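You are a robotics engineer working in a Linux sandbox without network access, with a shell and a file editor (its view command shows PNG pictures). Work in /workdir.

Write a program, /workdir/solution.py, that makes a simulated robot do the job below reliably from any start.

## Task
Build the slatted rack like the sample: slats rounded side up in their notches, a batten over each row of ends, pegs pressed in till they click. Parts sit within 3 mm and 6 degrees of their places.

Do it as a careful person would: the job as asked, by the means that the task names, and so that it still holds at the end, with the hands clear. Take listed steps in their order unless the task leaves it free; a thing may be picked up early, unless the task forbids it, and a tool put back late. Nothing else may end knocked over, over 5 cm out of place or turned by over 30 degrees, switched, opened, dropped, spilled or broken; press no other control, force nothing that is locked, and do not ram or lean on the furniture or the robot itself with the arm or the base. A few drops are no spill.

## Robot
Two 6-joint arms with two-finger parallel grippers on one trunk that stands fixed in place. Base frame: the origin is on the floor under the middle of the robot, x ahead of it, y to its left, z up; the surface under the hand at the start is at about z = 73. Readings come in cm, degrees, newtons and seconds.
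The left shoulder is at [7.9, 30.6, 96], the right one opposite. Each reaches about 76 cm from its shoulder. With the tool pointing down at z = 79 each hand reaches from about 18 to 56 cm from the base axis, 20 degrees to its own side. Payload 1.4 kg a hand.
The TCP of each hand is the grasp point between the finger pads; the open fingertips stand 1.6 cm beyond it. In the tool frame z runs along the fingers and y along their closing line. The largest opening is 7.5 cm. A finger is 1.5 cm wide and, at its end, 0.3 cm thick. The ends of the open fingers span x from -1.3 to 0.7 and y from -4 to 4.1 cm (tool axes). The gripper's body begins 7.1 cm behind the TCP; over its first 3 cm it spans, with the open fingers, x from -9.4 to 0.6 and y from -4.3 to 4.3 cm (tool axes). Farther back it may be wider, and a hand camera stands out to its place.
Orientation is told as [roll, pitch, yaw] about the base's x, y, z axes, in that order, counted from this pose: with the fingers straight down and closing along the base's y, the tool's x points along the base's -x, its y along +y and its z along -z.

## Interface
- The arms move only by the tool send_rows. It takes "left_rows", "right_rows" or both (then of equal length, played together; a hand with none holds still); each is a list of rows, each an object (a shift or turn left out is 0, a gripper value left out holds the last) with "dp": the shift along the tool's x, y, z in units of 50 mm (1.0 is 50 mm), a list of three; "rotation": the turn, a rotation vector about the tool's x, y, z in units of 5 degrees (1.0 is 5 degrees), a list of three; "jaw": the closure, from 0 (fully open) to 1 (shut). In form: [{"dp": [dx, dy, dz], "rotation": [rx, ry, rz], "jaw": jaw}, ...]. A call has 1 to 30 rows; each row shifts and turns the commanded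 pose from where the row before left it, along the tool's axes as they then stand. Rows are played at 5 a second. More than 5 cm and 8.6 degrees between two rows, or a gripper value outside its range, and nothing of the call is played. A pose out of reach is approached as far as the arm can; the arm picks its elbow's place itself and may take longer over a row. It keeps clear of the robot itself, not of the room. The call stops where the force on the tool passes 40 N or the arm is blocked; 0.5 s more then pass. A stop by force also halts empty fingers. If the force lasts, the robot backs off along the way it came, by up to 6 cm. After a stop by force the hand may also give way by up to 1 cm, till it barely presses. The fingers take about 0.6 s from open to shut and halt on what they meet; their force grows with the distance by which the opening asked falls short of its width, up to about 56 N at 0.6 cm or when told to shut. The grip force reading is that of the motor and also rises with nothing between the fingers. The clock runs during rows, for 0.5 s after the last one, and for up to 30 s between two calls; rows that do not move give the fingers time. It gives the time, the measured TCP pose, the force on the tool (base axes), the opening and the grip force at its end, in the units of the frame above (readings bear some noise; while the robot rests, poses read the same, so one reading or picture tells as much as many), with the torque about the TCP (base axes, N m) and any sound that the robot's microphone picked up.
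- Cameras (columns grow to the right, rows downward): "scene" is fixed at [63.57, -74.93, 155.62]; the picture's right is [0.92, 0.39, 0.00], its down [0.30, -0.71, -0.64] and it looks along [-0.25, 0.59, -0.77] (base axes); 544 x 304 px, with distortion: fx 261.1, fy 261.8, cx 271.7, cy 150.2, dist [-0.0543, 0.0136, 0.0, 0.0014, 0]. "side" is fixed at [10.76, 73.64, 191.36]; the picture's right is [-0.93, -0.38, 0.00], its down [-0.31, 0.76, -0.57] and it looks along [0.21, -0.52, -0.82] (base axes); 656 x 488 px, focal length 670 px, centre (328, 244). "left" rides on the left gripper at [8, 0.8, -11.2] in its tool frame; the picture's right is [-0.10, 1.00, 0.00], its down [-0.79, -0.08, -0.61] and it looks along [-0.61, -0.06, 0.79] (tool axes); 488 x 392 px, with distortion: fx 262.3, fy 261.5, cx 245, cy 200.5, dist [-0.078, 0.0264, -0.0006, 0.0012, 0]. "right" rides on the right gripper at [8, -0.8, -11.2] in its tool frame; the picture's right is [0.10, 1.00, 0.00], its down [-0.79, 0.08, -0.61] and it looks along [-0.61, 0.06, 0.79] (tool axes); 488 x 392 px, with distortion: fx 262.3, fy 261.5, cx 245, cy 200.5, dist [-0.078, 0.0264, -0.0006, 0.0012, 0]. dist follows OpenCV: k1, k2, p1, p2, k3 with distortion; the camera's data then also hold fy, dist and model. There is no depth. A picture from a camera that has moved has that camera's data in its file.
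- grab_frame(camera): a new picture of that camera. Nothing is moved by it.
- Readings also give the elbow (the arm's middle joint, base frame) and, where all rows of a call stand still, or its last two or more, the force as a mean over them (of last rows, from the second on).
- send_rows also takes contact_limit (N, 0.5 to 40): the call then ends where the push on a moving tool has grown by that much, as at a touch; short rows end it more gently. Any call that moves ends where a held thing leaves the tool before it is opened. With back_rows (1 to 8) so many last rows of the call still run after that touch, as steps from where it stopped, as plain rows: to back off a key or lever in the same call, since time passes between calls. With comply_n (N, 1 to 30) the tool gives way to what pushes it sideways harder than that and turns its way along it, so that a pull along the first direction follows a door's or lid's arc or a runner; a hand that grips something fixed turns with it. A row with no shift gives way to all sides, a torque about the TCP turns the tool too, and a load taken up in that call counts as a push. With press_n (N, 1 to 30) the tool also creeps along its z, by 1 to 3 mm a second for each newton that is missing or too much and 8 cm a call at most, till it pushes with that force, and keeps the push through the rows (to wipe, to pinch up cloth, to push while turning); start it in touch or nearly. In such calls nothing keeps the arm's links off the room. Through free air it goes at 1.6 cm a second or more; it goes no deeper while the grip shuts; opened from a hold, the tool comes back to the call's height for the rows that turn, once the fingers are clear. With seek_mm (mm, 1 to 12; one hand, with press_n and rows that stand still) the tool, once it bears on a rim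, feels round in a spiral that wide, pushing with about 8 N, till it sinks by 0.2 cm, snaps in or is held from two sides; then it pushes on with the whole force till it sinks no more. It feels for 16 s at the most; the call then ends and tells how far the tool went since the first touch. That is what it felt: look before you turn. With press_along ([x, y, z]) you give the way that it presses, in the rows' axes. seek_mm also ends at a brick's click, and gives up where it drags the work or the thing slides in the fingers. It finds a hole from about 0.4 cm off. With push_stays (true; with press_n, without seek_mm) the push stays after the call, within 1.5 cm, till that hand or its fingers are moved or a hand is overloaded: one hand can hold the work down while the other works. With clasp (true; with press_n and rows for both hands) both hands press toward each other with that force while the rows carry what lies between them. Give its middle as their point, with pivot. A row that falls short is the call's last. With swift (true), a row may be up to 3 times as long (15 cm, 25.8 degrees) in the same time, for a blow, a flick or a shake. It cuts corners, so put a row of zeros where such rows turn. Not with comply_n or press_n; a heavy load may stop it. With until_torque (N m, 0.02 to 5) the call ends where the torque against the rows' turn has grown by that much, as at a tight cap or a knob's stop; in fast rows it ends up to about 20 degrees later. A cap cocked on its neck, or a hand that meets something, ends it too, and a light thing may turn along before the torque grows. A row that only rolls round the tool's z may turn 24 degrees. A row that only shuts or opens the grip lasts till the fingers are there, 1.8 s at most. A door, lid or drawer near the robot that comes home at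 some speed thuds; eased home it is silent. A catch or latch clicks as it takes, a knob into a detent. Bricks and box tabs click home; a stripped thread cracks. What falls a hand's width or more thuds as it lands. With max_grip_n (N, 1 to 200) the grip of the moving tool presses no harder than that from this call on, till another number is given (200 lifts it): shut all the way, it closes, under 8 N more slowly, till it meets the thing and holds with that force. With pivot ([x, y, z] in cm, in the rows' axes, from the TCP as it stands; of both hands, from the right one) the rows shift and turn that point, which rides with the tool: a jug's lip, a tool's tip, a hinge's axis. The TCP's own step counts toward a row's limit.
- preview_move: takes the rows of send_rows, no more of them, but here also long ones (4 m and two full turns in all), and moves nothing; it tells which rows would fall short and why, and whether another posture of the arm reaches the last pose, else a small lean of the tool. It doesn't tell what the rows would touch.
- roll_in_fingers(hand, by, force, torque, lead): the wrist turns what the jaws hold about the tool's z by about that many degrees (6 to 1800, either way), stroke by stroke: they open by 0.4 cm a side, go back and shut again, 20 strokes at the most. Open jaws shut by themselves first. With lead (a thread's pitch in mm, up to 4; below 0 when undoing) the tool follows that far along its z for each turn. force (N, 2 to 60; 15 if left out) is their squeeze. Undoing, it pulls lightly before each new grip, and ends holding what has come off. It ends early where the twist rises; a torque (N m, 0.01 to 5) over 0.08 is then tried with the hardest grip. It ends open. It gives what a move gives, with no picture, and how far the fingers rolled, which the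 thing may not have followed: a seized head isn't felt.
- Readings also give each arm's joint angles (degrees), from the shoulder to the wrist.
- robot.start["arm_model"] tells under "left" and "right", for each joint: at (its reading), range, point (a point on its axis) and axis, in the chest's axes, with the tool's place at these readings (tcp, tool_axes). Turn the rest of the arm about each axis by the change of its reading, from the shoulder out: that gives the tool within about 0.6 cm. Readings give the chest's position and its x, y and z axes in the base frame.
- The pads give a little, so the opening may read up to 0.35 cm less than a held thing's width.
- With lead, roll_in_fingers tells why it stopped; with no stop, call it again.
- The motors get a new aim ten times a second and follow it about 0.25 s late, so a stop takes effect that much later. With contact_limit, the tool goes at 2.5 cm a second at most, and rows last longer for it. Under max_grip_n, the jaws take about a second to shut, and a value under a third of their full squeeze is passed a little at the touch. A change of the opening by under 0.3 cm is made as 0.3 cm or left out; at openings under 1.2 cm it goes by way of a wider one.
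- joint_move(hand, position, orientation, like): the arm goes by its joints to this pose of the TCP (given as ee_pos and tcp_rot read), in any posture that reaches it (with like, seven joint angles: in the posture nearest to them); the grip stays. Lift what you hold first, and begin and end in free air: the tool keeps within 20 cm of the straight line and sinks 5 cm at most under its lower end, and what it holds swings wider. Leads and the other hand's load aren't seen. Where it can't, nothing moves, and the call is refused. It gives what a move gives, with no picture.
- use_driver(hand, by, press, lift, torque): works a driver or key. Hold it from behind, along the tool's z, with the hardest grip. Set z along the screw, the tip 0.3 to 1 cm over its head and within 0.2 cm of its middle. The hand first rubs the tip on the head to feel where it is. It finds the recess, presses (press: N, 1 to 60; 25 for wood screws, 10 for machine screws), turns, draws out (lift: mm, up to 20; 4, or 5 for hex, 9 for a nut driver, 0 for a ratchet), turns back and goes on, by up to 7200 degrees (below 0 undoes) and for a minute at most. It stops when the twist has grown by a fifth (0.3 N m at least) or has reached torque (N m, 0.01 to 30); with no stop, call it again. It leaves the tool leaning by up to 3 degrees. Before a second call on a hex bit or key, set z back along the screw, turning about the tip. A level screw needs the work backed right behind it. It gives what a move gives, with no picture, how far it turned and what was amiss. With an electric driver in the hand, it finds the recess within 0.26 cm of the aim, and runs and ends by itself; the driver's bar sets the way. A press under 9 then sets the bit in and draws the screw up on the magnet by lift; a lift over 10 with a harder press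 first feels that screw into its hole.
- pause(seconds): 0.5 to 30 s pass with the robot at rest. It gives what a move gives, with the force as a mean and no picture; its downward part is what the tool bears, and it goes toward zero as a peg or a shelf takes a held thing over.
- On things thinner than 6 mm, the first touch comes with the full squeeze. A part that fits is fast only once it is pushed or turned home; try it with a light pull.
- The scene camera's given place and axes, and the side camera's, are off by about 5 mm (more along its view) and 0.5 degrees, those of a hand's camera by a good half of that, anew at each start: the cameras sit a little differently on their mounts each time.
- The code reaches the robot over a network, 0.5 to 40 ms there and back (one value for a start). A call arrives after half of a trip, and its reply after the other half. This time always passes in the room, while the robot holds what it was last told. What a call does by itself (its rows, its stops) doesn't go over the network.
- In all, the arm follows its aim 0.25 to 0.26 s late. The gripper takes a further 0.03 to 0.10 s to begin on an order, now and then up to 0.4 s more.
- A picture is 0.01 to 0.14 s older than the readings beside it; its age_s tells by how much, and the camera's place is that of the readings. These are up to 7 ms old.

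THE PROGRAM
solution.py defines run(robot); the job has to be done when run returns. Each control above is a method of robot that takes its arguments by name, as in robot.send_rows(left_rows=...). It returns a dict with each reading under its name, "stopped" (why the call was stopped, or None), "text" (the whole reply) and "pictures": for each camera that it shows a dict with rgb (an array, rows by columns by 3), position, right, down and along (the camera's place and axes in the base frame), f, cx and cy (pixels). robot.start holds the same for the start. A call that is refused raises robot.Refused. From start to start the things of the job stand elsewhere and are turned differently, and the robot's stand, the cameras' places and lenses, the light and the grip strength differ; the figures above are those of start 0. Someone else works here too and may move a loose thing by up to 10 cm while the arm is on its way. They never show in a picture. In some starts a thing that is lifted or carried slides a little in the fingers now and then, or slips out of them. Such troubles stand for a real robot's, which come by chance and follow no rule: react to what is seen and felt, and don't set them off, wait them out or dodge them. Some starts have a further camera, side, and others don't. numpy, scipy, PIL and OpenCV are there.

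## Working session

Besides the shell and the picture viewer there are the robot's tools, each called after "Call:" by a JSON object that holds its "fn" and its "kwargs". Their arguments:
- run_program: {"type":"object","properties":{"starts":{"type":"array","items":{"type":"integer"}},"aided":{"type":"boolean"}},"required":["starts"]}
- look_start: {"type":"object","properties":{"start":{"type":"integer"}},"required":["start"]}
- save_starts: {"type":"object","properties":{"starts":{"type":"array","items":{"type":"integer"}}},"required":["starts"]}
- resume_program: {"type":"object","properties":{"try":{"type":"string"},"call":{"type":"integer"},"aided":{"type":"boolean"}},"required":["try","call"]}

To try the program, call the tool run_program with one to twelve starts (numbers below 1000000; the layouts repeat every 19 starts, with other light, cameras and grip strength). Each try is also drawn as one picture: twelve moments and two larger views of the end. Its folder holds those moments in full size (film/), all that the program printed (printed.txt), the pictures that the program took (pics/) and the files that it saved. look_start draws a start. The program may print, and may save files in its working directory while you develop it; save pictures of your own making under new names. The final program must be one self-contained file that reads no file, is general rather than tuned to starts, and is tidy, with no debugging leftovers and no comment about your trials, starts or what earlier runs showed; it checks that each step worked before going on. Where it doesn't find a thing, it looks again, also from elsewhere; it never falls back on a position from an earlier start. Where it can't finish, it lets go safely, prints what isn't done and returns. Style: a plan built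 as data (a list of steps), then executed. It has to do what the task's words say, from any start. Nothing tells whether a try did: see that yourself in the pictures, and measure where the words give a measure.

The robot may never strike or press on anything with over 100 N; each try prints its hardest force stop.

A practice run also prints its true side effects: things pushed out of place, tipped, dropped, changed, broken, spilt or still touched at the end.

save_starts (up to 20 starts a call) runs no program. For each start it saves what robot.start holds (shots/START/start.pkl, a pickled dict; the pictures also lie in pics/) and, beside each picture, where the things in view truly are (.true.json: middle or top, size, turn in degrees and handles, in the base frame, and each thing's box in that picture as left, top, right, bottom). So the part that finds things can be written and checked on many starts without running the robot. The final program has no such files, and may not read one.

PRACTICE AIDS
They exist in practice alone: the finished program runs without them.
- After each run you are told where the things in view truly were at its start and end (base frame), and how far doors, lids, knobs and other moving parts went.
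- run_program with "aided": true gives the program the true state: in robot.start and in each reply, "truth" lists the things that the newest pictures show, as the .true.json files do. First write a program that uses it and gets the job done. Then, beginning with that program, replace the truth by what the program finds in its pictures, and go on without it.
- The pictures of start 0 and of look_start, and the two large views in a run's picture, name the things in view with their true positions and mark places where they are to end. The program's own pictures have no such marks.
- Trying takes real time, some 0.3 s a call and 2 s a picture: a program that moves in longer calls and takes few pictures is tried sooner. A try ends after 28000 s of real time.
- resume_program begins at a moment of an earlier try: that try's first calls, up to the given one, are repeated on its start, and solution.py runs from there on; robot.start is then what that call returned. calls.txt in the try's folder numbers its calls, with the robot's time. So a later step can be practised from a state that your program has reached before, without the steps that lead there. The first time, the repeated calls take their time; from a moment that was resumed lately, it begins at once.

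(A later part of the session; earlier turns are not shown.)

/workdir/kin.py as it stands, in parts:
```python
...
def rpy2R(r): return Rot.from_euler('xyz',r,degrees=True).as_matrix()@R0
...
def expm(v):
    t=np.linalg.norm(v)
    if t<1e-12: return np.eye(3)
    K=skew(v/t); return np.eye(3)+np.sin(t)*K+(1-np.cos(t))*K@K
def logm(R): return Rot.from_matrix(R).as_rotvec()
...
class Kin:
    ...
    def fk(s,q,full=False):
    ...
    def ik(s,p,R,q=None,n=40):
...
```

View /workdir/tmp/a.png

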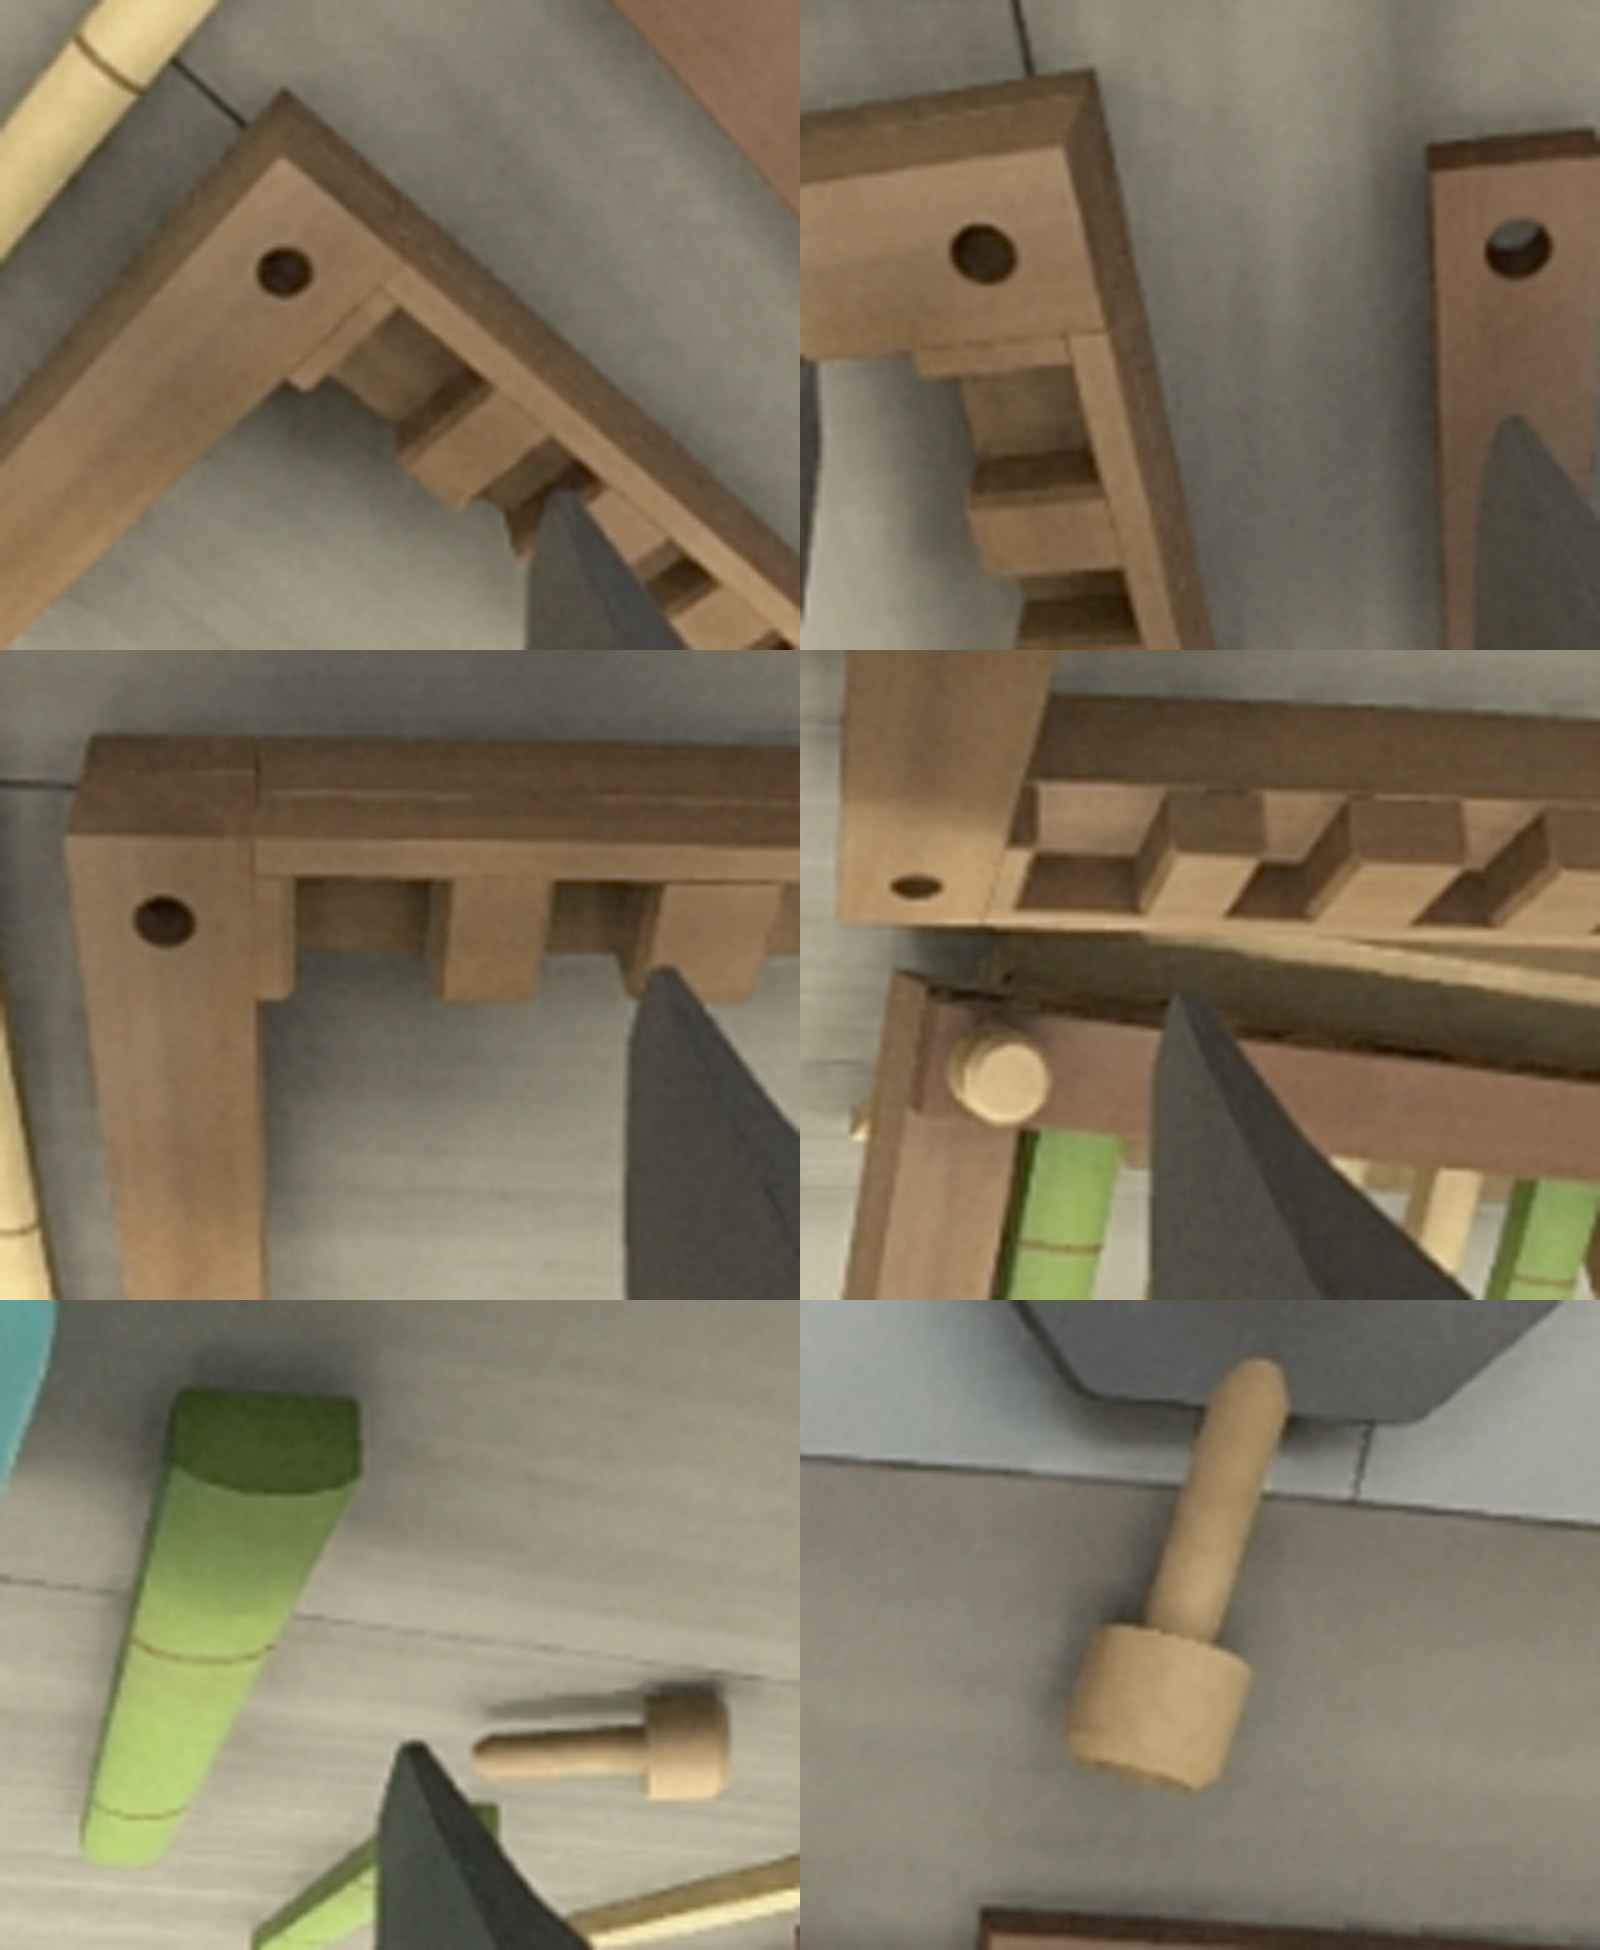

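```bash
cd /workdir; cat > devlib.py <<'E'
import pickle, time
LOG=[]
def keep(tag,r,extra=None):
    LOG.append((tag,{k:v for k,v in r.items()},extra)); return r
def dump():
    pickle.dump(LOG,open('log.pkl','wb'))
def truth(robot,name):
    return [t for t in robot.start['truth'] if name in t['name']] if isinstance(robot.start['truth'],list) else [t for t in robot.start['truth']['things'] if name in t['name']]
class Arm:
    def __init__(s,robot,hand):
        s.robot=robot; s.hand=hand; s.r=robot.start; s.kin=Kin(robot.start['arm_model'][hand])
        s.cp,s.cR=s.pose(); s.cq=s.kin.ik(s.cp,s.cR)[0]; s.quiet=False
    def pose(s): return np.array(s.r[s.hand+'_ee_pos']),rpy2R(s.r[s.hand+'_tcp_rot'])
    def q(s): return s.kin.ik(*s.pose(),s.cq)[0]
    def send(s,poses,jaw=None,hold=0,**kw):
        rows=[]
        for p,R in poses:
            row={'dp':list(s.cR.T@(p-s.cp)/5),'rotation':list(np.degrees(logm(s.cR.T@R))/5)}
            if jaw is not None: row['jaw']=jaw
            rows.append(row); s.cp,s.cR=p,R; s.cq=s.kin.ik(p,R,s.cq)[0]
        rows+=[{'dp':[0,0,0]}]*hold
        for i in range(0,len(rows),30):
            s.r=s.robot.send_rows(**{s.hand+'_rows':rows[i:i+30]},**kw)
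            keep('move',s.r,(s.hand,s.cp,s.cR,s.cq,s.q()))
        mp,mR=s.pose()
        odd=[l for l in s.r['text'].split('\n') if not l.startswith(('clock','left_','right_','chest','left joints','right joints'))]
        if not s.quiet or odd: print(s.hand,'cmd',np.round(s.cp,2),'err',np.round(mp-s.cp,2),np.round(np.degrees(logm(mR@s.cR.T)),1),'F',s.r[s.hand+'_ft_force'],s.r[s.hand+'_opening'],s.r['stopped'],s.r['clock'],odd)
        return s.r
    def go(s,p,R,step=3.0,ang=6.0,**kw):
        p=np.array(p,float); w=logm(s.cR.T@R); n=max(1,int(np.ceil(max(np.linalg.norm(p-s.cp)/step,np.degrees(np.linalg.norm(w))/ang))))
        return s.send([(s.cp+(p-s.cp)*i/n,s.cR@expm(w*i/n)) for i in range(1,n+1)],**kw)
    def goq(s,q,n=None,**kw):
        n=n or max(1,int(np.ceil(np.degrees(np.abs(q-s.cq).sum())/7)))
        return s.send([s.kin.fk(s.cq+(q-s.cq)*i/n) for i in range(1,n+1)],**kw)
    def ok(s,p,R):
        q,e=s.kin.ik(np.array(p,float),R,s.cq)
        return q if e<0.02 and (q-s.kin.lim[:,0]).min()>0.04 and (s.kin.lim[:,1]-q).min()>0.04 and q[2]>0.33 else None
    def snap(s,tag='snap',cam=None):
        r=s.robot.grab_frame(camera=cam or s.hand); keep(tag,r,(s.hand,s.r,s.q(),s.cq)); return r
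E
cat > exp2.py <<'E'
def run(robot):
    keep('start',robot.start)
    rng=np.random.default_rng(1)
    fr=truth(robot,'frame')[0]; c=np.array(fr['centre'])
    arms={h:Arm(robot,h) for h in('left','right')}
    for h,sg in (('left',1),('right',-1)):
        a=arms[h]; a.goq(a.ok((30,42*sg,95),rpy2R((0,0,0))))
    for h,sg in (('right',-1),('left',1)):
        a=arms[h]; a.quiet=True
        n=0
        while n<22:
            p=np.array([rng.uniform(c[0]-24,c[0]+2),c[1]+sg*rng.uniform(-8,28),rng.uniform(84,96)])
            yaw=rng.choice([rng.uniform(-30,30),rng.uniform(-100,100)])
            R=Rot.from_euler('z',yaw,degrees=True).as_matrix()@rpy2R((rng.uniform(-15,15),rng.uniform(-35,15),0))
            q=a.ok(p,R)
            if q is None: continue
            cam=p+R@[8,0,-11.2]; al=R@[-.61,0,.79]; dn=R@[-.79,0,-.61]; v=c-cam
            if abs(v@R[:,1]/(v@al))>0.35 or not -0.6<v@dn/(v@al)<-0.05: continue
            if min(a.kin.fk(a.cq+(q-a.cq)*t)[0][2] for t in np.linspace(0,1,9))<83: continue
            a.goq(q,hold=2); a.snap(); n+=1
        q0=a.ok((42,20*sg,86),rpy2R((0,-15,0)))
        a.goq(q0); keep('ident',{'hand':h})
        for i in range(50):
            a.goq(q0+np.radians(rng.uniform(-1,1,6))*[0.8,0.8,0.8,1.5,1.5,1.5],n=2,hold=3)
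        keep('identend',{'hand':h})
        a.goq(a.ok((30,42*sg,95),rpy2R((0,0,0))))
    dump()
E
cat kin.py devlib.py exp2.py > solution.py
```

```text
(no output)
```

Call:
{"fn": "run_program", "kwargs": {"starts": [0,3], "aided": true}}

```text
start 0: the program ran to its end; ended at 434 s after 207 calls; force stops 0; side effects: none; picture: runs/003_start0/film.png
truly, at the start (base frame, cm): notched rack frame middle [50.8, -6.6, 74.5], turned -88.0 degrees; wide green slat middle [51.6, 21.9, 73.6], turned -88.0 degrees; narrow pale slat middle [45.5, 35.6, 73.6], turned -96.0 degrees; narrow pale slat middle [33.8, 22.1, 73.6], turned -41.0 degrees; narrow pale slat middle [54.7, 30.7, 73.6], turned -87.0 degrees; wide green slat middle [60.2, -40.8, 73.6], turned 99.0 degrees; narrow pale slat middle [52.8, 15.2, 73.6], turned -84.0 degrees; narrow pale slat middle [47.3, -27.0, 73.6], turned -89.0 degrees; narrow pale slat middle [57.1, -31.0, 73.6], turned -92.0 degrees; wide green slat middle [46.0, -50.6, 73.6], turned 100.0 degrees; dark batten middle [31.0, -5.0, 73.5], turned -90.0 degrees; dark batten middle [35.4, -5.4, 73.5], turned -89.0 degrees; wooden peg middle [44.2, -43.2, 73.9], turned -57.0 degrees; wooden peg middle [26.2, -9.4, 73.9], turned 102.0 degrees; wooden peg middle [25.9, -20.8, 73.7], turned 167.0 degrees; wooden peg middle [41.1, -35.1, 73.7], turned 52.0 degrees
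truly, at the end (base frame, cm): notched rack frame middle [50.8, -6.6, 74.5], turned -88.0 degrees; wide green slat middle [51.6, 21.9, 73.6], turned -88.0 degrees; narrow pale slat middle [45.5, 35.6, 73.6], turned -96.0 degrees; narrow pale slat middle [33.8, 22.1, 73.6], turned -41.0 degrees; narrow pale slat middle [54.7, 30.7, 73.6], turned -87.0 degrees; wide green slat middle [60.2, -40.8, 73.6], turned 99.0 degrees; narrow pale slat middle [52.8, 15.2, 73.6], turned -84.0 degrees; narrow pale slat middle [47.3, -27.0, 73.6], turned -89.0 degrees; narrow pale slat middle [57.1, -31.0, 73.6], turned -92.0 degrees; wide green slat middle [46.0, -50.6, 73.6], turned 100.0 degrees; dark batten middle [31.0, -5.0, 73.5], turned -90.0 degrees; dark batten middle [35.4, -5.4, 73.5], turned -89.0 degrees; wooden peg middle [44.2, -43.2, 73.9], turned -57.0 degrees; wooden peg middle [26.2, -9.4, 73.9], turned 102.0 degrees; wooden peg middle [25.9, -20.8, 73.7], turned 167.0 degrees; wooden peg middle [41.1, -35.1, 73.7], turned 52.0 degrees
left cmd [30. 42. 95.] err [-0.25 -0.15  0.07] [0.4 0.5 0.2] F [-0.6, -1.4, -0.7] 7.5 None 1.2 []
right cmd [ 30. -42.  95.] err [0.07 0.07 0.35] [-0.4 -0.5 -0.1] F [0.3, 0.4, 0.3] 7.5 None 4.1 []

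start 3: the program ran to its end; ended at 448 s after 209 calls; force stops 0; side effects: none; picture: runs/003_start3/film.png
truly, at the start (base frame, cm): notched rack frame middle [52.7, -4.2, 74.5], turned 90.0 degrees; wide green slat middle [48.4, 21.9, 73.6], turned -92.0 degrees; narrow pale slat middle [43.8, 37.1, 73.6], turned -78.0 degrees; narrow pale slat middle [39.4, 31.8, 73.6], turned -88.0 degrees; narrow pale slat middle [57.3, 27.5, 73.6], turned -90.0 degrees; wide green slat middle [46.8, -37.7, 73.6], turned -94.0 degrees; narrow pale slat middle [54.6, 17.1, 73.6], turned -89.0 degrees; narrow pale slat middle [53.3, -27.9, 73.6], turned -85.0 degrees; narrow pale slat middle [57.1, -32.6, 73.6], turned -86.0 degrees; wide green slat middle [49.4, -43.9, 73.6], turned -94.0 degrees; dark batten middle [31.2, -1.6, 73.5], turned -87.0 degrees; dark batten middle [38.4, -7.4, 73.5], turned -89.0 degrees; wooden peg middle [29.4, -32.4, 73.9], turned 22.0 degrees; wooden peg middle [59.2, -51.7, 73.9], turned -168.0 degrees; wooden peg middle [27.0, -46.1, 73.7], turned 70.0 degrees; wooden peg middle [38.9, -28.4, 73.7], turned 154.0 degrees
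truly, at the end (base frame, cm): notched rack frame middle [52.7, -4.2, 74.5], turned 90.0 degrees; wide green slat middle [48.4, 21.9, 73.6], turned -92.0 degrees; narrow pale slat middle [43.8, 37.1, 73.6], turned -78.0 degrees; narrow pale slat middle [39.4, 31.8, 73.6], turned -88.0 degrees; narrow pale slat middle [57.3, 27.5, 73.6], turned -90.0 degrees; wide green slat middle [46.8, -37.7, 73.6], turned -94.0 degrees; narrow pale slat middle [54.6, 17.1, 73.6], turned -89.0 degrees; narrow pale slat middle [53.3, -27.9, 73.6], turned -85.0 degrees; narrow pale slat middle [57.1, -32.6, 73.6], turned -86.0 degrees; wide green slat middle [49.4, -43.9, 73.6], turned -94.0 degrees; dark batten middle [31.2, -1.6, 73.5], turned -87.0 degrees; dark batten middle [38.4, -7.4, 73.5], turned -89.0 degrees; wooden peg middle [29.4, -32.4, 73.9], turned 22.0 degrees; wooden peg middle [59.2, -51.7, 73.9], turned -168.0 degrees; wooden peg middle [27.0, -46.1, 73.7], turned 70.0 degrees; wooden peg middle [38.9, -28.4, 73.7], turned 154.0 degrees
left cmd [30. 42. 95.] err [ 0.01  0.04 -0.12] [ 0.3  0.4 -0.2] F [2.1, 0.6, -0.1] 7.49 None 6.0 []
right cmd [ 30. -42.  95.] err [0.1  0.1  0.45] [-0.4 -0.6 -0.1] F [0.3, 1.2, 1.1] 7.49 None 9.4 []
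```

```bash
cd /workdir; cat > tmp/t.py <<'E'
import sys; sys.path.insert(0,'.')
from kin import *; import pickle
np.set_printoptions(precision=2,suppress=True,linewidth=170)
for run in ('003_start0','003_start3'):
  L=pickle.load(open(f'runs/{run}/log.pkl','rb'))
  st=L[0][1]
  ii=[i for i,l in enumerate(L) if l[0].startswith('ident')]
  for a,b in zip(ii[::2],ii[1::2]):
    h=L[a][1]['hand']; k=Kin(st['arm_model'][h])
    C=np.array([l[2][3] for l in L[a+1:b]]); Q=np.array([l[2][4] for l in L[a+1:b]])
    T=[]
    for l in L[a+1:b]:
        p,R,P,A=k.fk(l[2][4],True); J=np.vstack([np.cross(A,p-P).T/100,A.T])
        T.append(J.T@np.r_[l[1][h+'_mean force'],l[1][h+'_torque']])
    T=np.array(T); E=np.degrees(C-Q)
    print(run,h)
    for j in range(6):
        A=np.c_[np.radians(E[:,j]),np.ones(len(E))]; c=np.linalg.lstsq(A,T[:,j],rcond=None)[0]
        dq=np.degrees(np.diff(Q[:,j])); up=E[1:,j][dq>0.15]; dn=E[1:,j][dq<-0.15]
        print(j,'k %.1f off %.2f res %.3f'%(c[0],c[1],np.std(T[:,j]-A@c)),'up %.2f+-%.2f (%d) dn %.2f+-%.2f (%d)'%(up.mean(),up.std(),len(up),dn.mean(),dn.std(),len(dn)), 'max %.2f min %.2f'%(E[:,j].max(),E[:,j].min()))
    if h=='right' and run[-1]=='0':
        print(np.c_[np.degrees(C-C.mean(0)),np.degrees(Q-C.mean(0))][:14][:,[0,6,1,7,2,8,3,9,4,10,5,11]])
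  # long moves
  for h in ('right','left'):
    S=[l[2] for l in L if l[0]=='snap' and l[2][0]==h]
    Q=np.array([s[2] for s in S]); C=np.array([s[3] for s in S]); E=np.degrees(C-Q)[1:]; D=np.sign(np.diff(C,axis=0))
    print(h,'long: up',np.array([E[D[:,j]>0,j].mean() for j in range(6)]),np.array([E[D[:,j]>0,j].std() for j in range(6)]),'dn',np.array([E[D[:,j]<0,j].mean() for j in range(6)]),np.array([E[D[:,j]<0,j].std() for j in range(6)]))
E
python3 tmp/t.py; head -30 runs/003_start0/calls.txt | tr '\n' ';'
```

```text
003_start0 right
0 k -17.4 off 0.04 res 0.082 up 0.37+-0.09 (17) dn -0.04+-0.14 (16) max 0.52 min -0.33
1 k 2.5 off 0.07 res 0.189 up -0.29+-0.26 (2) dn -1.09+-0.13 (3) max 0.20 min -1.29
2 k -44.9 off 0.25 res 0.331 up 0.62+-0.28 (10) dn 0.06+-0.35 (11) max 1.04 min -0.33
3 k -19.4 off 0.02 res 0.265 up 0.41+-0.19 (17) dn -0.37+-0.26 (17) max 0.80 min -0.86
4 k -2.1 off 0.00 res 0.042 up 0.49+-0.13 (19) dn -0.29+-0.18 (18) max 0.76 min -0.71
5 k -2.8 off 0.01 res 0.025 up 0.62+-0.17 (18) dn -0.05+-0.16 (17) max 0.93 min -0.40
[[ 0.31  0.05  0.53  0.93 -0.34 -0.39  0.48  0.25  1.03  0.27 -1.33 -1.38]
 [ 0.49  0.2  -0.49  0.41  0.5   0.36  0.41  0.12  0.66  0.24 -0.26 -1.04]
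 [-0.11 -0.04  0.61  0.55 -0.66 -0.46 -1.04 -0.47  1.17  0.8   1.28  0.48]
 [-0.59 -0.62  0.69  0.72 -0.35 -0.53  1.16  0.64  0.97  0.84 -1.39 -1.15]
 [-0.81 -0.64 -0.34  0.61  0.71 -0.2   0.86  0.72 -0.59 -0.11  1.11  0.69]
 [-0.33 -0.51 -0.31  0.64 -0.47 -0.31  1.37  0.99  0.66  0.27 -0.08 -0.05]
 [-0.4  -0.6   0.68  0.72 -0.14 -0.42 -0.88 -0.5  -0.47 -0.36  0.69  0.24]
 [ 0.41 -0.07 -0.69  0.48  0.74  0.29  0.51 -0.15 -1.56 -1.17  1.05  0.43]
 [ 0.73  0.2   0.47  0.53 -0.76 -0.46 -0.09 -0.02  0.02 -0.58  1.2   0.46]
 [-0.02 -0.09 -0.74  0.47  0.72 -0.22  1.34  0.96 -0.29 -0.56 -1.3  -1.4 ]
 [ 0.52  0.14  0.32  0.51  0.78  0.07 -1.49 -0.63 -0.44 -0.61 -0.61 -1.25]
 [-0.65 -0.56  0.31  0.5  -0.23 -0.04 -1.4  -1.1  -1.35 -1.19  0.95  0.16]
 [ 0.14 -0.18 -0.52  0.41  0.34 -0.02 -1.12 -1.14  0.27 -0.1   0.5   0.23]
 [-0.82 -0.71 -0.05  0.45  0.38 -0.01  0.76  0.2   0.37  0.01  1.19  0.59]]
003_start0 left
0 k -18.1 off -0.07 res 0.065 up -0.01+-0.13 (16) dn -0.44+-0.11 (16) max 0.20 min -0.67
1 k -9.7 off 0.00 res 0.222 up 0.34+-0.13 (3) dn -0.82+-0.09 (4) max 0.73 min -1.12
2 k -49.6 off 0.31 res 0.285 up 0.69+-0.23 (10) dn 0.03+-0.22 (10) max 1.11 min -0.39
3 k -15.7 off -0.13 res 0.264 up -0.12+-0.23 (20) dn -0.81+-0.13 (19) max 0.23 min -1.15
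4 k -2.5 off -0.00 res 0.044 up 0.30+-0.15 (15) dn -0.48+-0.20 (16) max 0.48 min -0.74
5 k -2.1 off -0.00 res 0.025 up 0.14+-0.09 (15) dn -0.45+-0.19 (19) max 0.29 min -0.69
right long: up [0.36 0.61 0.37 0.43 0.49 0.57] [0.1  0.35 0.19 0.29 0.17 0.19] dn [-0.07 -0.8  -0.5  -0.31 -0.43 -0.22] [0.09 0.2  0.44 0.26 0.2  0.22]
left long: up [0.21 0.49 0.81 0.09 0.45 0.35] [0.11 0.29 0.25 0.33 0.18 0.18] dn [-0.4  -0.99 -0.1  -0.63 -0.53 -0.52] [0.1  0.18 0.57 0.18 0.12 0.15]
003_start3 right
0 k -20.2 off 0.02 res 0.064 up 0.24+-0.08 (16) dn -0.21+-0.11 (15) max 0.38 min -0.34
1 k -3.1 off 0.05 res 0.203 up 0.93+-0.00 (1) dn -0.46+-0.12 (3) max 1.00 min -0.64
2 k -50.5 off -0.11 res 0.284 up 0.01+-0.35 (11) dn -0.53+-0.15 (7) max 0.60 min -0.74
3 k -2.7 off -0.02 res 0.284 up 0.16+-0.21 (19) dn -0.50+-0.29 (16) max 0.50 min -0.90
4 k -2.3 off 0.00 res 0.048 up 0.39+-0.14 (21) dn -0.22+-0.14 (20) max 0.82 min -0.44
5 k -3.2 off -0.01 res 0.034 up 0.21+-0.10 (20) dn -0.49+-0.14 (17) max 0.38 min -0.68
003_start3 left
0 k -20.2 off 0.06 res 0.070 up 0.32+-0.12 (15) dn -0.03+-0.12 (14) max 0.54 min -0.19
1 k -3.3 off 0.05 res 0.227 up 0.78+-0.00 (2) dn -0.28+-0.01 (2) max 0.93 min -0.49
2 k -57.4 off 0.15 res 0.275 up 0.45+-0.17 (11) dn -0.20+-0.21 (12) max 0.85 min -0.68
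3 k -8.5 off -0.06 res 0.295 up -0.17+-0.16 (20) dn -0.87+-0.24 (22) max 0.17 min -1.30
4 k -0.9 off -0.00 res 0.043 up 0.23+-0.15 (20) dn -0.43+-0.14 (20) max 0.49 min -0.65
5 k -1.4 off 0.00 res 0.024 up 0.50+-0.11 (18) dn -0.15+-0.13 (18) max 0.68 min -0.46
right long: up [0.29 1.08 0.37 0.37 0.42 0.41] [0.06 0.22 0.11 0.21 0.09 0.1 ] dn [-0.25 -0.48 -0.95 -0.43 -0.31 -0.51] [0.13 0.14 0.31 0.2  0.19 0.12]
left long: up [0.31 1.05 0.27 0.41 0.47 0.38] [0.06 0.23 0.32 0.28 0.11 0.12] dn [-0.18 -0.54 -1.07 -0.52 -0.53 -0.39] [0.09 0.24 0.45 0.34 0.18 0.08]
1 1.2 s send_rows;2 4.1 s send_rows;3 10.6 s send_rows;4 10.6 s grab_frame;5 13.6 s send_rows;6 13.6 s grab_frame;7 16.7 s send_rows;8 16.7 s grab_frame;9 22.3 s send_rows;10 22.3 s grab_frame;11 28.9 s send_rows;12 32.0 s send_rows;13 32.0 s grab_frame;14 38.6 s send_rows;15 39.3 s send_rows;16 39.3 s grab_frame;17 44.5 s send_rows;18 44.5 s grab_frame;19 50.2 s send_rows;20 50.2 s grab_frame;21 56.8 s send_rows;22 58.9 s send_rows;23 58.9 s grab_frame;24 65.5 s send_rows;25 65.5 s grab_frame;26 72.0 s send_rows;27 73.7 s send_rows;28 73.8 s grab_frame;29 78.5 s send_rows;30 78.5 s grab_frame;
```

```bash
cd /workdir; cat > vis0.py <<'E'
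from kin import *
import cv2,pickle,json
np.set_printoptions(precision=2,suppress=True,linewidth=170)
class Cam:
    def __init__(s,pic):
        s.rgb=pic['rgb']; s.p=np.array(pic['position'],float); U,_,V=np.linalg.svd(np.c_[pic['right'],pic['down'],pic['along']]); s.R=U@V
        s.f=np.array([pic['f'],pic.get('fy',pic['f'])]); s.c=np.array([pic['cx'],pic['cy']]); s.d=np.array(pic.get('dist',np.zeros(5)),float)
    def pc(s,X):
        X=np.atleast_2d(X); z=np.maximum(X[:,2],0.5); x,y=X[:,0]/z,X[:,1]/z; r2=np.minimum(x*x+y*y,3); k1,k2,p1,p2,k3=s.d
        g=1+r2*(k1+r2*(k2+r2*k3))
        return np.c_[x*g+2*p1*x*y+p2*(r2+2*x*x),y*g+p1*(r2+2*y*y)+2*p2*x*y]*s.f+s.c
    def proj(s,X): return s.pc((np.atleast_2d(X)-s.p)@s.R)
    def ray(s,uv):
        K=np.array([[s.f[0],0,s.c[0]],[0,s.f[1],s.c[1]],[0,0,1]])
        n=cv2.undistortPointsIter(np.array(uv,float).reshape(-1,1,2),K,s.d,None,None,(3,20,1e-9)).reshape(-1,2)
        return np.c_[n,np.ones(len(n))]
def Rz(d): return Rot.from_euler('z',d,degrees=True).as_matrix()
def mosaic(ims,cols,path,k=1):
    ims=[cv2.resize(i,None,fx=k,fy=k,interpolation=cv2.INTER_CUBIC) if k!=1 else i for i in ims]
    while len(ims)%cols: ims.append(ims[0]*0)
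    cv2.imwrite(path,np.vstack([np.hstack(ims[i:i+cols]) for i in range(0,len(ims),cols)])[:,:,::-1])
E
cat > tmp/t.py <<'E'
import sys; sys.path.insert(0,'.')
from vis0 import *
ims=[]
for run in ('003_start0','003_start3'):
  L=pickle.load(open(f'runs/{run}/log.pkl','rb'))
  T=L[0][1]['truth']; T=T if isinstance(T,list) else T['things']
  fr=[t for t in T if 'frame' in t['name']][0]; print(fr)
  S=[l for l in L if l[0]=='snap']
  for l in S[0:3]+S[22:25]:
    c=Cam(l[1]['pictures'][l[2][0]]); im=c.rgb.copy()
    P=np.array([[10,17.6,1.5],[10,-17.6,1.5],[-10,-17.6,1.5],[-10,17.6,1.5],[10,17.6,1.5]])
    P=np.vstack([np.linspace(a,b,12) for a,b in zip(P,P[1:])])@Rz(fr['yaw']+90).T+fr['centre']
    cv2.polylines(im,[c.proj(P).round().astype(np.int32)],False,(255,0,0),1); ims.append(im)
mosaic(ims,3,'tmp/a.png')
E
python3 tmp/t.py
```

```text
{'name': 'notched rack frame', 'centre': [50.8, -6.6, 74.5], 'size': [35.2, 20.0, 3.0], 'yaw': -88.0, 'tilt': 0, 'foot_top_z': [73.0, 76.0]}
{'name': 'notched rack frame', 'centre': [52.7, -4.2, 74.5], 'size': [35.2, 20.0, 3.0], 'yaw': 90.0, 'tilt': 0, 'foot_top_z': [73.0, 76.0]}
```

View /workdir/tmp/a.png

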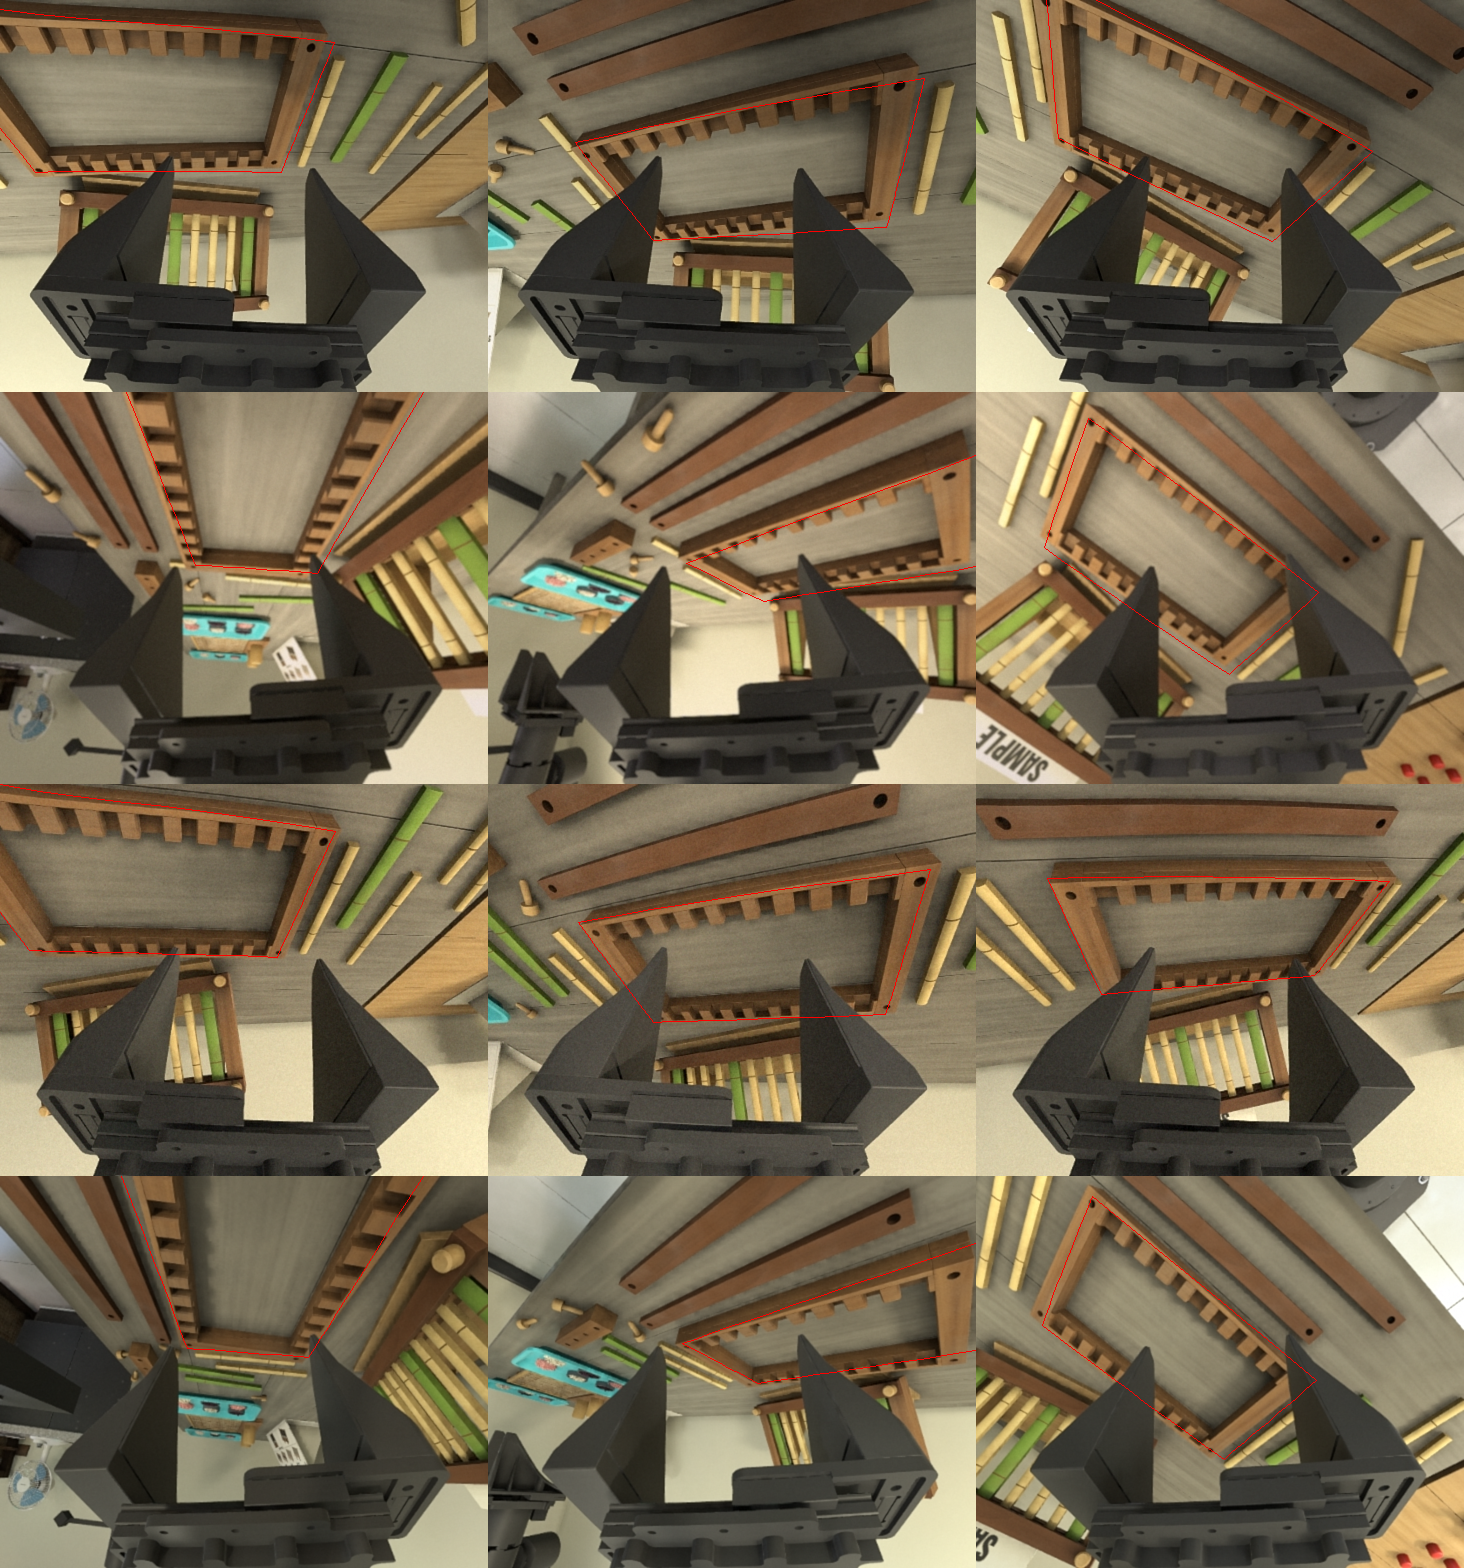

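```bash
cd /workdir; cat > vis1.py <<'E'
from vis0 import *
from scipy.ndimage import map_coordinates
def pose(R=np.eye(3),p=(0,0,0)):
    T=np.eye(4); T[:3,:3]=R; T[:3,3]=p; return T
def inv(T): return pose(T[:3,:3].T,-T[:3,:3].T@T[:3,3])
def app(T,X): return np.asarray(X)@T[:3,:3].T+T[:3,3]
BROWN=(150,105,68); TABLE=(140,135,120); HOLE=(40,25,15)
def prism(poly,lo,hi,axis):
    poly=np.array(poly,float); n=len(poly)
    V=np.vstack([np.insert(poly,axis,lo,1),np.insert(poly,axis,hi,1)])
    E=[(i,(i+1)%n) for i in range(n)]+[(n+i,n+(i+1)%n) for i in range(n)]+[(i,i+n) for i in range(n)]
    F=[(0,1,2),(n,n+1,n+2)]+[(i,(i+1)%n,i+n) for i in range(n)]
    P=[]
    for a,b,c in F:
        nn=np.cross(V[b]-V[a],V[c]-V[a]); nn/=np.linalg.norm(nn)
        if nn@(V.mean(0)-V[a])>0: nn=-nn
        P.append(np.r_[nn,nn@V[a]])
    return V,np.array(E),np.array(P)
def box(x,y,z): return prism([(x[0],y[0]),(x[1],y[0]),(x[1],y[1]),(x[0],y[1])],z[0],z[1],2)
G=dict(bar=2.4,rail=2.4,wall=0.5,floor=1.75,pitch=3.3,p0=3.45,p4=3.45,nw=1.6,ww=2.3,ch=0.12,chz=0.35,hx=8.8,hy=16.4,hr=0.45)
def frame_parts(g):
    S=[]; yb=17.6-g['bar']; xr=10-g['rail']; xw=10-g['wall']
    c=np.cumsum([0,g['p0'],g['pitch'],g['pitch'],g['p4']]); c=np.r_[-c[:0:-1],c]; w=np.array([g['ww'],g['nw'],g['nw'],g['nw']]*2+[g['ww']])
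    for s in(-1,1):
        S.append(box((-10,10),(s*yb,s*17.6),(0,3)))
        S.append(box((s*xr,s*10),(-yb,yb),(0,g['floor'])))
        S.append(box((s*xw,s*10),(-yb,yb),(g['floor'],3)))
        lo=np.r_[-yb-g['ch'],c+w/2]; hi=np.r_[c-w/2,yb+g['ch']]
        for a,b in zip(lo,hi):
            S.append(prism([(a,g['floor']),(b,g['floor']),(b,3-g['chz']),(b-g['ch'],3),(a+g['ch'],3),(a,3-g['chz'])],s*xr,s*xw,0))
    H=[(sx*g['hx'],sy*g['hy'],3,g['hr']) for sx in(-1,1) for sy in(-1,1)]
    return S,H
class Body:
    def __init__(s,parts,colour,counts=None,gap=0.45):
        s.S,s.H=parts; s.colour=np.log(np.array(colour,float)); X=[];T=[];s.counts=[]; k=0
        for V,E,P in s.S:
            for a,b in E:
                L=np.linalg.norm(V[b]-V[a]); n=counts[k] if counts else int(L/gap+0.3); k+=1; s.counts.append(n)
                if n: t=(np.arange(n)+.5)[:,None]/n; X.append(V[a]+t*(V[b]-V[a])); T.append(np.tile((V[b]-V[a])/L,(n,1)))
        for x,y,z,r in s.H:
            a=np.arange(16)*np.pi/8; X.append(np.c_[x+r*np.cos(a),y+r*np.sin(a),z+0*a]); T.append(np.c_[-np.sin(a),np.cos(a),0*a])
        s.X=np.vstack(X); s.T=np.vstack(T)
    def cast(s,o,D):
        best=np.full(len(D),np.inf); N=np.zeros((len(D),3))
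        for V,E,P in s.S:
            den=D@P[:,:3].T; den[np.abs(den)<1e-9]=1e-9; t=(P[:,3]-P[:,:3]@o)/den
            tin=np.where(den<0,t,-np.inf); k=tin.argmax(1); t0=tin.max(1); t1=np.where(den>0,t,np.inf).min(1)
            hit=(t0<t1)&(t0>0)&(t0<best); best[hit]=t0[hit]; N[hit]=P[k[hit],:3]
        col=s.colour+np.log(0.62+0.38*N[:,2:3].clip(0,1)**2)
        Y=o+np.where(np.isfinite(best),best,0)[:,None]*D
        for x,y,z,r in s.H: col[(np.hypot(Y[:,0]-x,Y[:,1]-y)<r)&(abs(Y[:,2]-z)<0.01)]=np.log(HOLE)
        return best,col
MIX=np.array([[.33,.45,.22],[1.3,-1.3,0],[.65,.65,-1.3]])
class View(Cam):
    def __init__(s,pic,mask=None):
        Cam.__init__(s,pic); s.T=pose(s.R,s.p)
        lin=cv2.GaussianBlur(s.rgb.astype(np.float32),(0,0),0.6); s.img=lin
        s.mask=mask
    def samp(s,uv):
        m=uv.astype(np.float32)
        return np.stack([map_coordinates(s.img[:,:,k],[uv[...,1],uv[...,0]],order=1,mode='nearest') for k in range(3)],-1)
def match(v,body,C,reach,OFF=0.0):
    """C: body->camera."""
    Xc=app(C,body.X); uv=v.pc(Xc); t=v.pc(Xc+0.02*body.T@C[:3,:3].T)-uv; L=np.linalg.norm(t,axis=1)
    h,w=v.rgb.shape[:2]
    ok=(Xc[:,2]>3)&(uv[:,0]>3)&(uv[:,0]<w-4)&(uv[:,1]>3)&(uv[:,1]<h-4)&(L>0.02*3)&(np.hypot(Xc[:,0],Xc[:,1])<1.5*Xc[:,2])
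    i=np.nonzero(ok)[0]; i=i[v.mask[uv[i,1].round().astype(int),uv[i,0].round().astype(int)]==0]
    n=np.c_[-t[i,1],t[i,0]]/L[i,None]; Ci=inv(C)
    offs=np.array([-2.2,-0.15,0.15,2.2])
    D=v.ray((uv[i][None]+offs[:,None,None]*n[None]).reshape(-1,2))@Ci[:3,:3].T
    d,col=body.cast(Ci[:3,3],D); col[~np.isfinite(d)]=np.log(TABLE); d=d.reshape(4,-1); col=col.reshape(4,-1,3)@MIX.T
    step=col[2]-col[1]; size=np.linalg.norm(step,axis=1)
    good=(size>0.15)&(np.abs(np.minimum(d[1],d[2])-Xc[i,2])<0.25)&(np.linalg.norm(col[3]-col[0]-step,axis=1)<0.5*size)
    i,n,step,size=i[good],n[good],step[good],size[good]
    s=np.arange(-reach-2,reach+2.01,0.5); tt=np.c_[n[:,1],-n[:,0]]
    P=uv[i][:,None]+s[None,:,None]*n[:,None]
    prof=sum(v.samp(P+k*tt[:,None]) for k in(-1,0,1))/3
    mean=prof[:,2:]*.5+prof[:,:-2]*.5+4
    g=(prof[:,2:]-prof[:,:-2]); s=s[1:-1]
    ref=cv2.blur(mean.astype(np.float32),(9,1),borderType=cv2.BORDER_REPLICATE)
    e=step/size[:,None]
    sc=((g/ref)@MIX.T*e[:,None]).sum(2)
    k=(sc*np.exp(-0.5*(s/(0.9*reach))**2))[:,2:-2].argmax(1)+2; r=np.arange(len(i))
    dirn=(e@MIX)/ref[r,k]; lin=(g*dirn[:,None]).sum(2)
    for _ in range(2): k=np.clip(k+(lin[r,k+1]>lin[r,k]).astype(int)-(lin[r,k-1]>lin[r,k]).astype(int),1,len(s)-2)
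    a,b,c=lin[r,k-1],lin[r,k],lin[r,k+1]; den=a-2*b+c
    off=s[k]+0.5*np.clip(0.5*(a-c)/np.minimum(den,-1e-9),-1,1)
    good=(b>0.03)&(b>=a)&(b>=c)
    return i[good],(uv[i]+off[:,None]*n)[good],n[good],len(i)
def delta(x): return pose(expm(x[3:]),x[:3])
def fit(v,body,C,reaches=(14,10,7,4,3,2)):
    for reach in reaches:
        i,uv,n,tot=match(v,body,C,reach)
        if len(i)<20: return C,None
        for it in range(4):
            f=lambda x:((v.pc(app(C@delta(x),body.X[i]))-uv)*n).sum(1)
            r=f(np.zeros(6)); J=np.stack([(f(e*1e-4)-r)/1e-4 for e in np.eye(6)],1)
            sg=max(0.4,reach*0.3/(1+it*0.5)); w=1/(1+(r/sg)**2)
            H=J.T@(J*w[:,None]); C=C@delta(-np.linalg.solve(H+np.diag([20]*3+[4000]*3),J.T@(w*r)))
    return C,dict(i=i,uv=uv,n=n,r=r,H=H,inl=(abs(r)<1).sum()/tot,tot=tot,med=np.median(abs(r)))
def gmask(rgb):
    m=np.zeros(rgb.shape[:2],np.uint8)
    cv2.fillPoly(m,[np.array([(168,148),(188,150),(190,200),(182,280),(298,280),(298,160),(322,155),(450,275),(450,392),(20,392),(20,280),(70,235)])],1); return m
def draw(v,body,C,info,k=2):
    im=cv2.resize(v.rgb,None,fx=k,fy=k,interpolation=cv2.INTER_CUBIC)
    uv=v.pc(app(C,body.X[info['i']]))
    for p,r in zip(uv,info['r']): cv2.circle(im,tuple(((p+.5)*k-.5).round().astype(int)),1 if k>1 else 0,(0,255,0) if abs(r)<1 else (255,0,0),-1)
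    return im
E
cat > tmp/fit1.py <<'E'
import sys; sys.path.insert(0,'.')
from vis1 import *
import time
body=Body(frame_parts(G),BROWN); print(len(body.X))
out=[];ims=[]
for run in ('003_start0','003_start3'):
  L=pickle.load(open(f'runs/{run}/log.pkl','rb'))
  T=L[0][1]['truth']; fr=[t for t in T if 'frame' in t['name']][0]
  F=pose(Rz((fr['yaw']+180)%180-90),np.array(fr['centre'])-[0,0,1.5])
  t0=time.time()
  for l in [l for l in L if l[0]=='snap']:
    pic=l[1]['pictures'][l[2][0]]; v=View(pic,gmask(pic['rgb'])); best=None
    for dx,dy in((0,0),(.03,0),(-.03,0),(0,.03),(0,-.03)):
        C,info=fit(v,body,pose(expm(np.array([dx,dy,0.])))@inv(v.T)@F)
        if info and (best is None or info['inl']>best[1]['inl']): best=C,info
        if best and best[1]['inl']>0.7: break
    C,info=best; Tt=F@inv(C)
    out.append(dict(run=run,hand=l[2][0],pic=pic,C=C,info=info,q=l[2][2],cq=l[2][3],F=F,r=l[2][1],model=L[0][1]['arm_model'][l[2][0]]))
    if len(out)%3==0: print(l[2][0],info['tot'],'%.2f %.2f'%(info['inl'],info['med']),Tt[:3,3]-v.p,np.degrees(logm(Tt[:3,:3]@v.R.T)))
    ims.append(draw(v,body,C,info))
  print(time.time()-t0)
pickle.dump(out,open('tmp/fits.pkl','wb'))
mosaic([i[:560] for i in [ims[k] for k in (0,2,22,25)]],2,'tmp/a.png')
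E
python3 tmp/fit1.py
```

```text
2624
right 751 0.64 0.40 [-0.38  0.29 -0.33] [ 1.92 -1.   -1.97]
right 427 0.70 0.54 [-0.65 -1.36  0.84] [ 3.51 -2.78 -0.56]
right 594 0.57 0.61 [-0.12  0.21 -0.15] [ 1.88 -0.46 -1.52]
right 677 0.69 0.35 [-0.28  0.62  0.02] [ 1.56 -1.3  -1.61]
right 706 0.72 0.36 [ 0.07 -0.25  0.05] [ 1.58 -1.6  -1.82]
right 632 0.75 0.37 [-1.11  0.44  0.19] [ 1.4  -1.15 -1.77]
right 748 0.75 0.31 [-0.7  0.6 -0. ] [ 2.01 -1.09 -0.97]
left 643 0.73 0.51 [-0.94 -0.46 -0.36] [-0.02 -2.03  2.94]
left 469 0.78 0.38 [-0.59 -0.58 -0.6 ] [-0.66 -3.12  2.41]
left 699 0.74 0.47 [-1.09 -0.68 -0.44] [ 0.14 -2.49  2.9 ]
left 668 0.65 0.62 [-0.86  0.18  0.47] [ 1.21 -1.28  2.38]
left 822 0.66 0.41 [-0.63 -0.83 -0.28] [ 0.   -2.57  2.77]
left 794 0.64 0.45 [-1.1  -0.92 -0.12] [ 0.58 -2.51  2.96]
left 759 0.63 0.53 [-0.94 -0.87 -0.25] [ 0.17 -2.18  3.03]
52.891297817230225
right 776 0.65 0.46 [-0.08  0.03 -0.35] [ 0.12 -0.24 -1.6 ]
right 447 0.62 0.45 [-0.52 -1.2  -0.05] [ 1.42 -1.94 -0.25]
right 743 0.64 0.44 [-0.09  0.13 -0.15] [-0.8   0.44 -1.8 ]
right 563 0.77 0.29 [-0.15  0.29 -0.53] [-0.22 -0.58 -1.89]
right 765 0.62 0.51 [-0.13  0.51 -0.21] [-0.77 -0.25 -1.72]
right 645 0.70 0.45 [-0.33  0.06 -0.09] [-0.95  0.22 -1.8 ]
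right 571 0.55 0.48 [ 0.3  -0.06 -0.34] [-0.5   0.01 -1.85]
right 718 0.69 0.39 [-0.12  0.03 -0.49] [ 0.1  -0.92 -1.72]
left 758 0.63 0.41 [-0.01 -0.44  0.05] [0.93 0.55 3.36]
left 694 0.67 0.42 [ 0.   -0.01 -0.47] [-1.13 -0.85  2.61]
left 711 0.59 0.49 [-0.39 -1.11  0.14] [1.25 0.25 3.55]
left 631 0.62 0.57 [-1.27 -0.07  0.24] [0.31 0.95 3.61]
left 806 0.65 0.30 [-0.08 -0.33 -0.13] [-0.75  0.09  3.01]
left 825 0.60 0.46 [-0.53 -0.82 -0.06] [0.21 0.46 3.53]
left 800 0.62 0.41 [-0.33 -0.29 -0.19] [-0.48  0.6   2.91]
56.06868028640747
```

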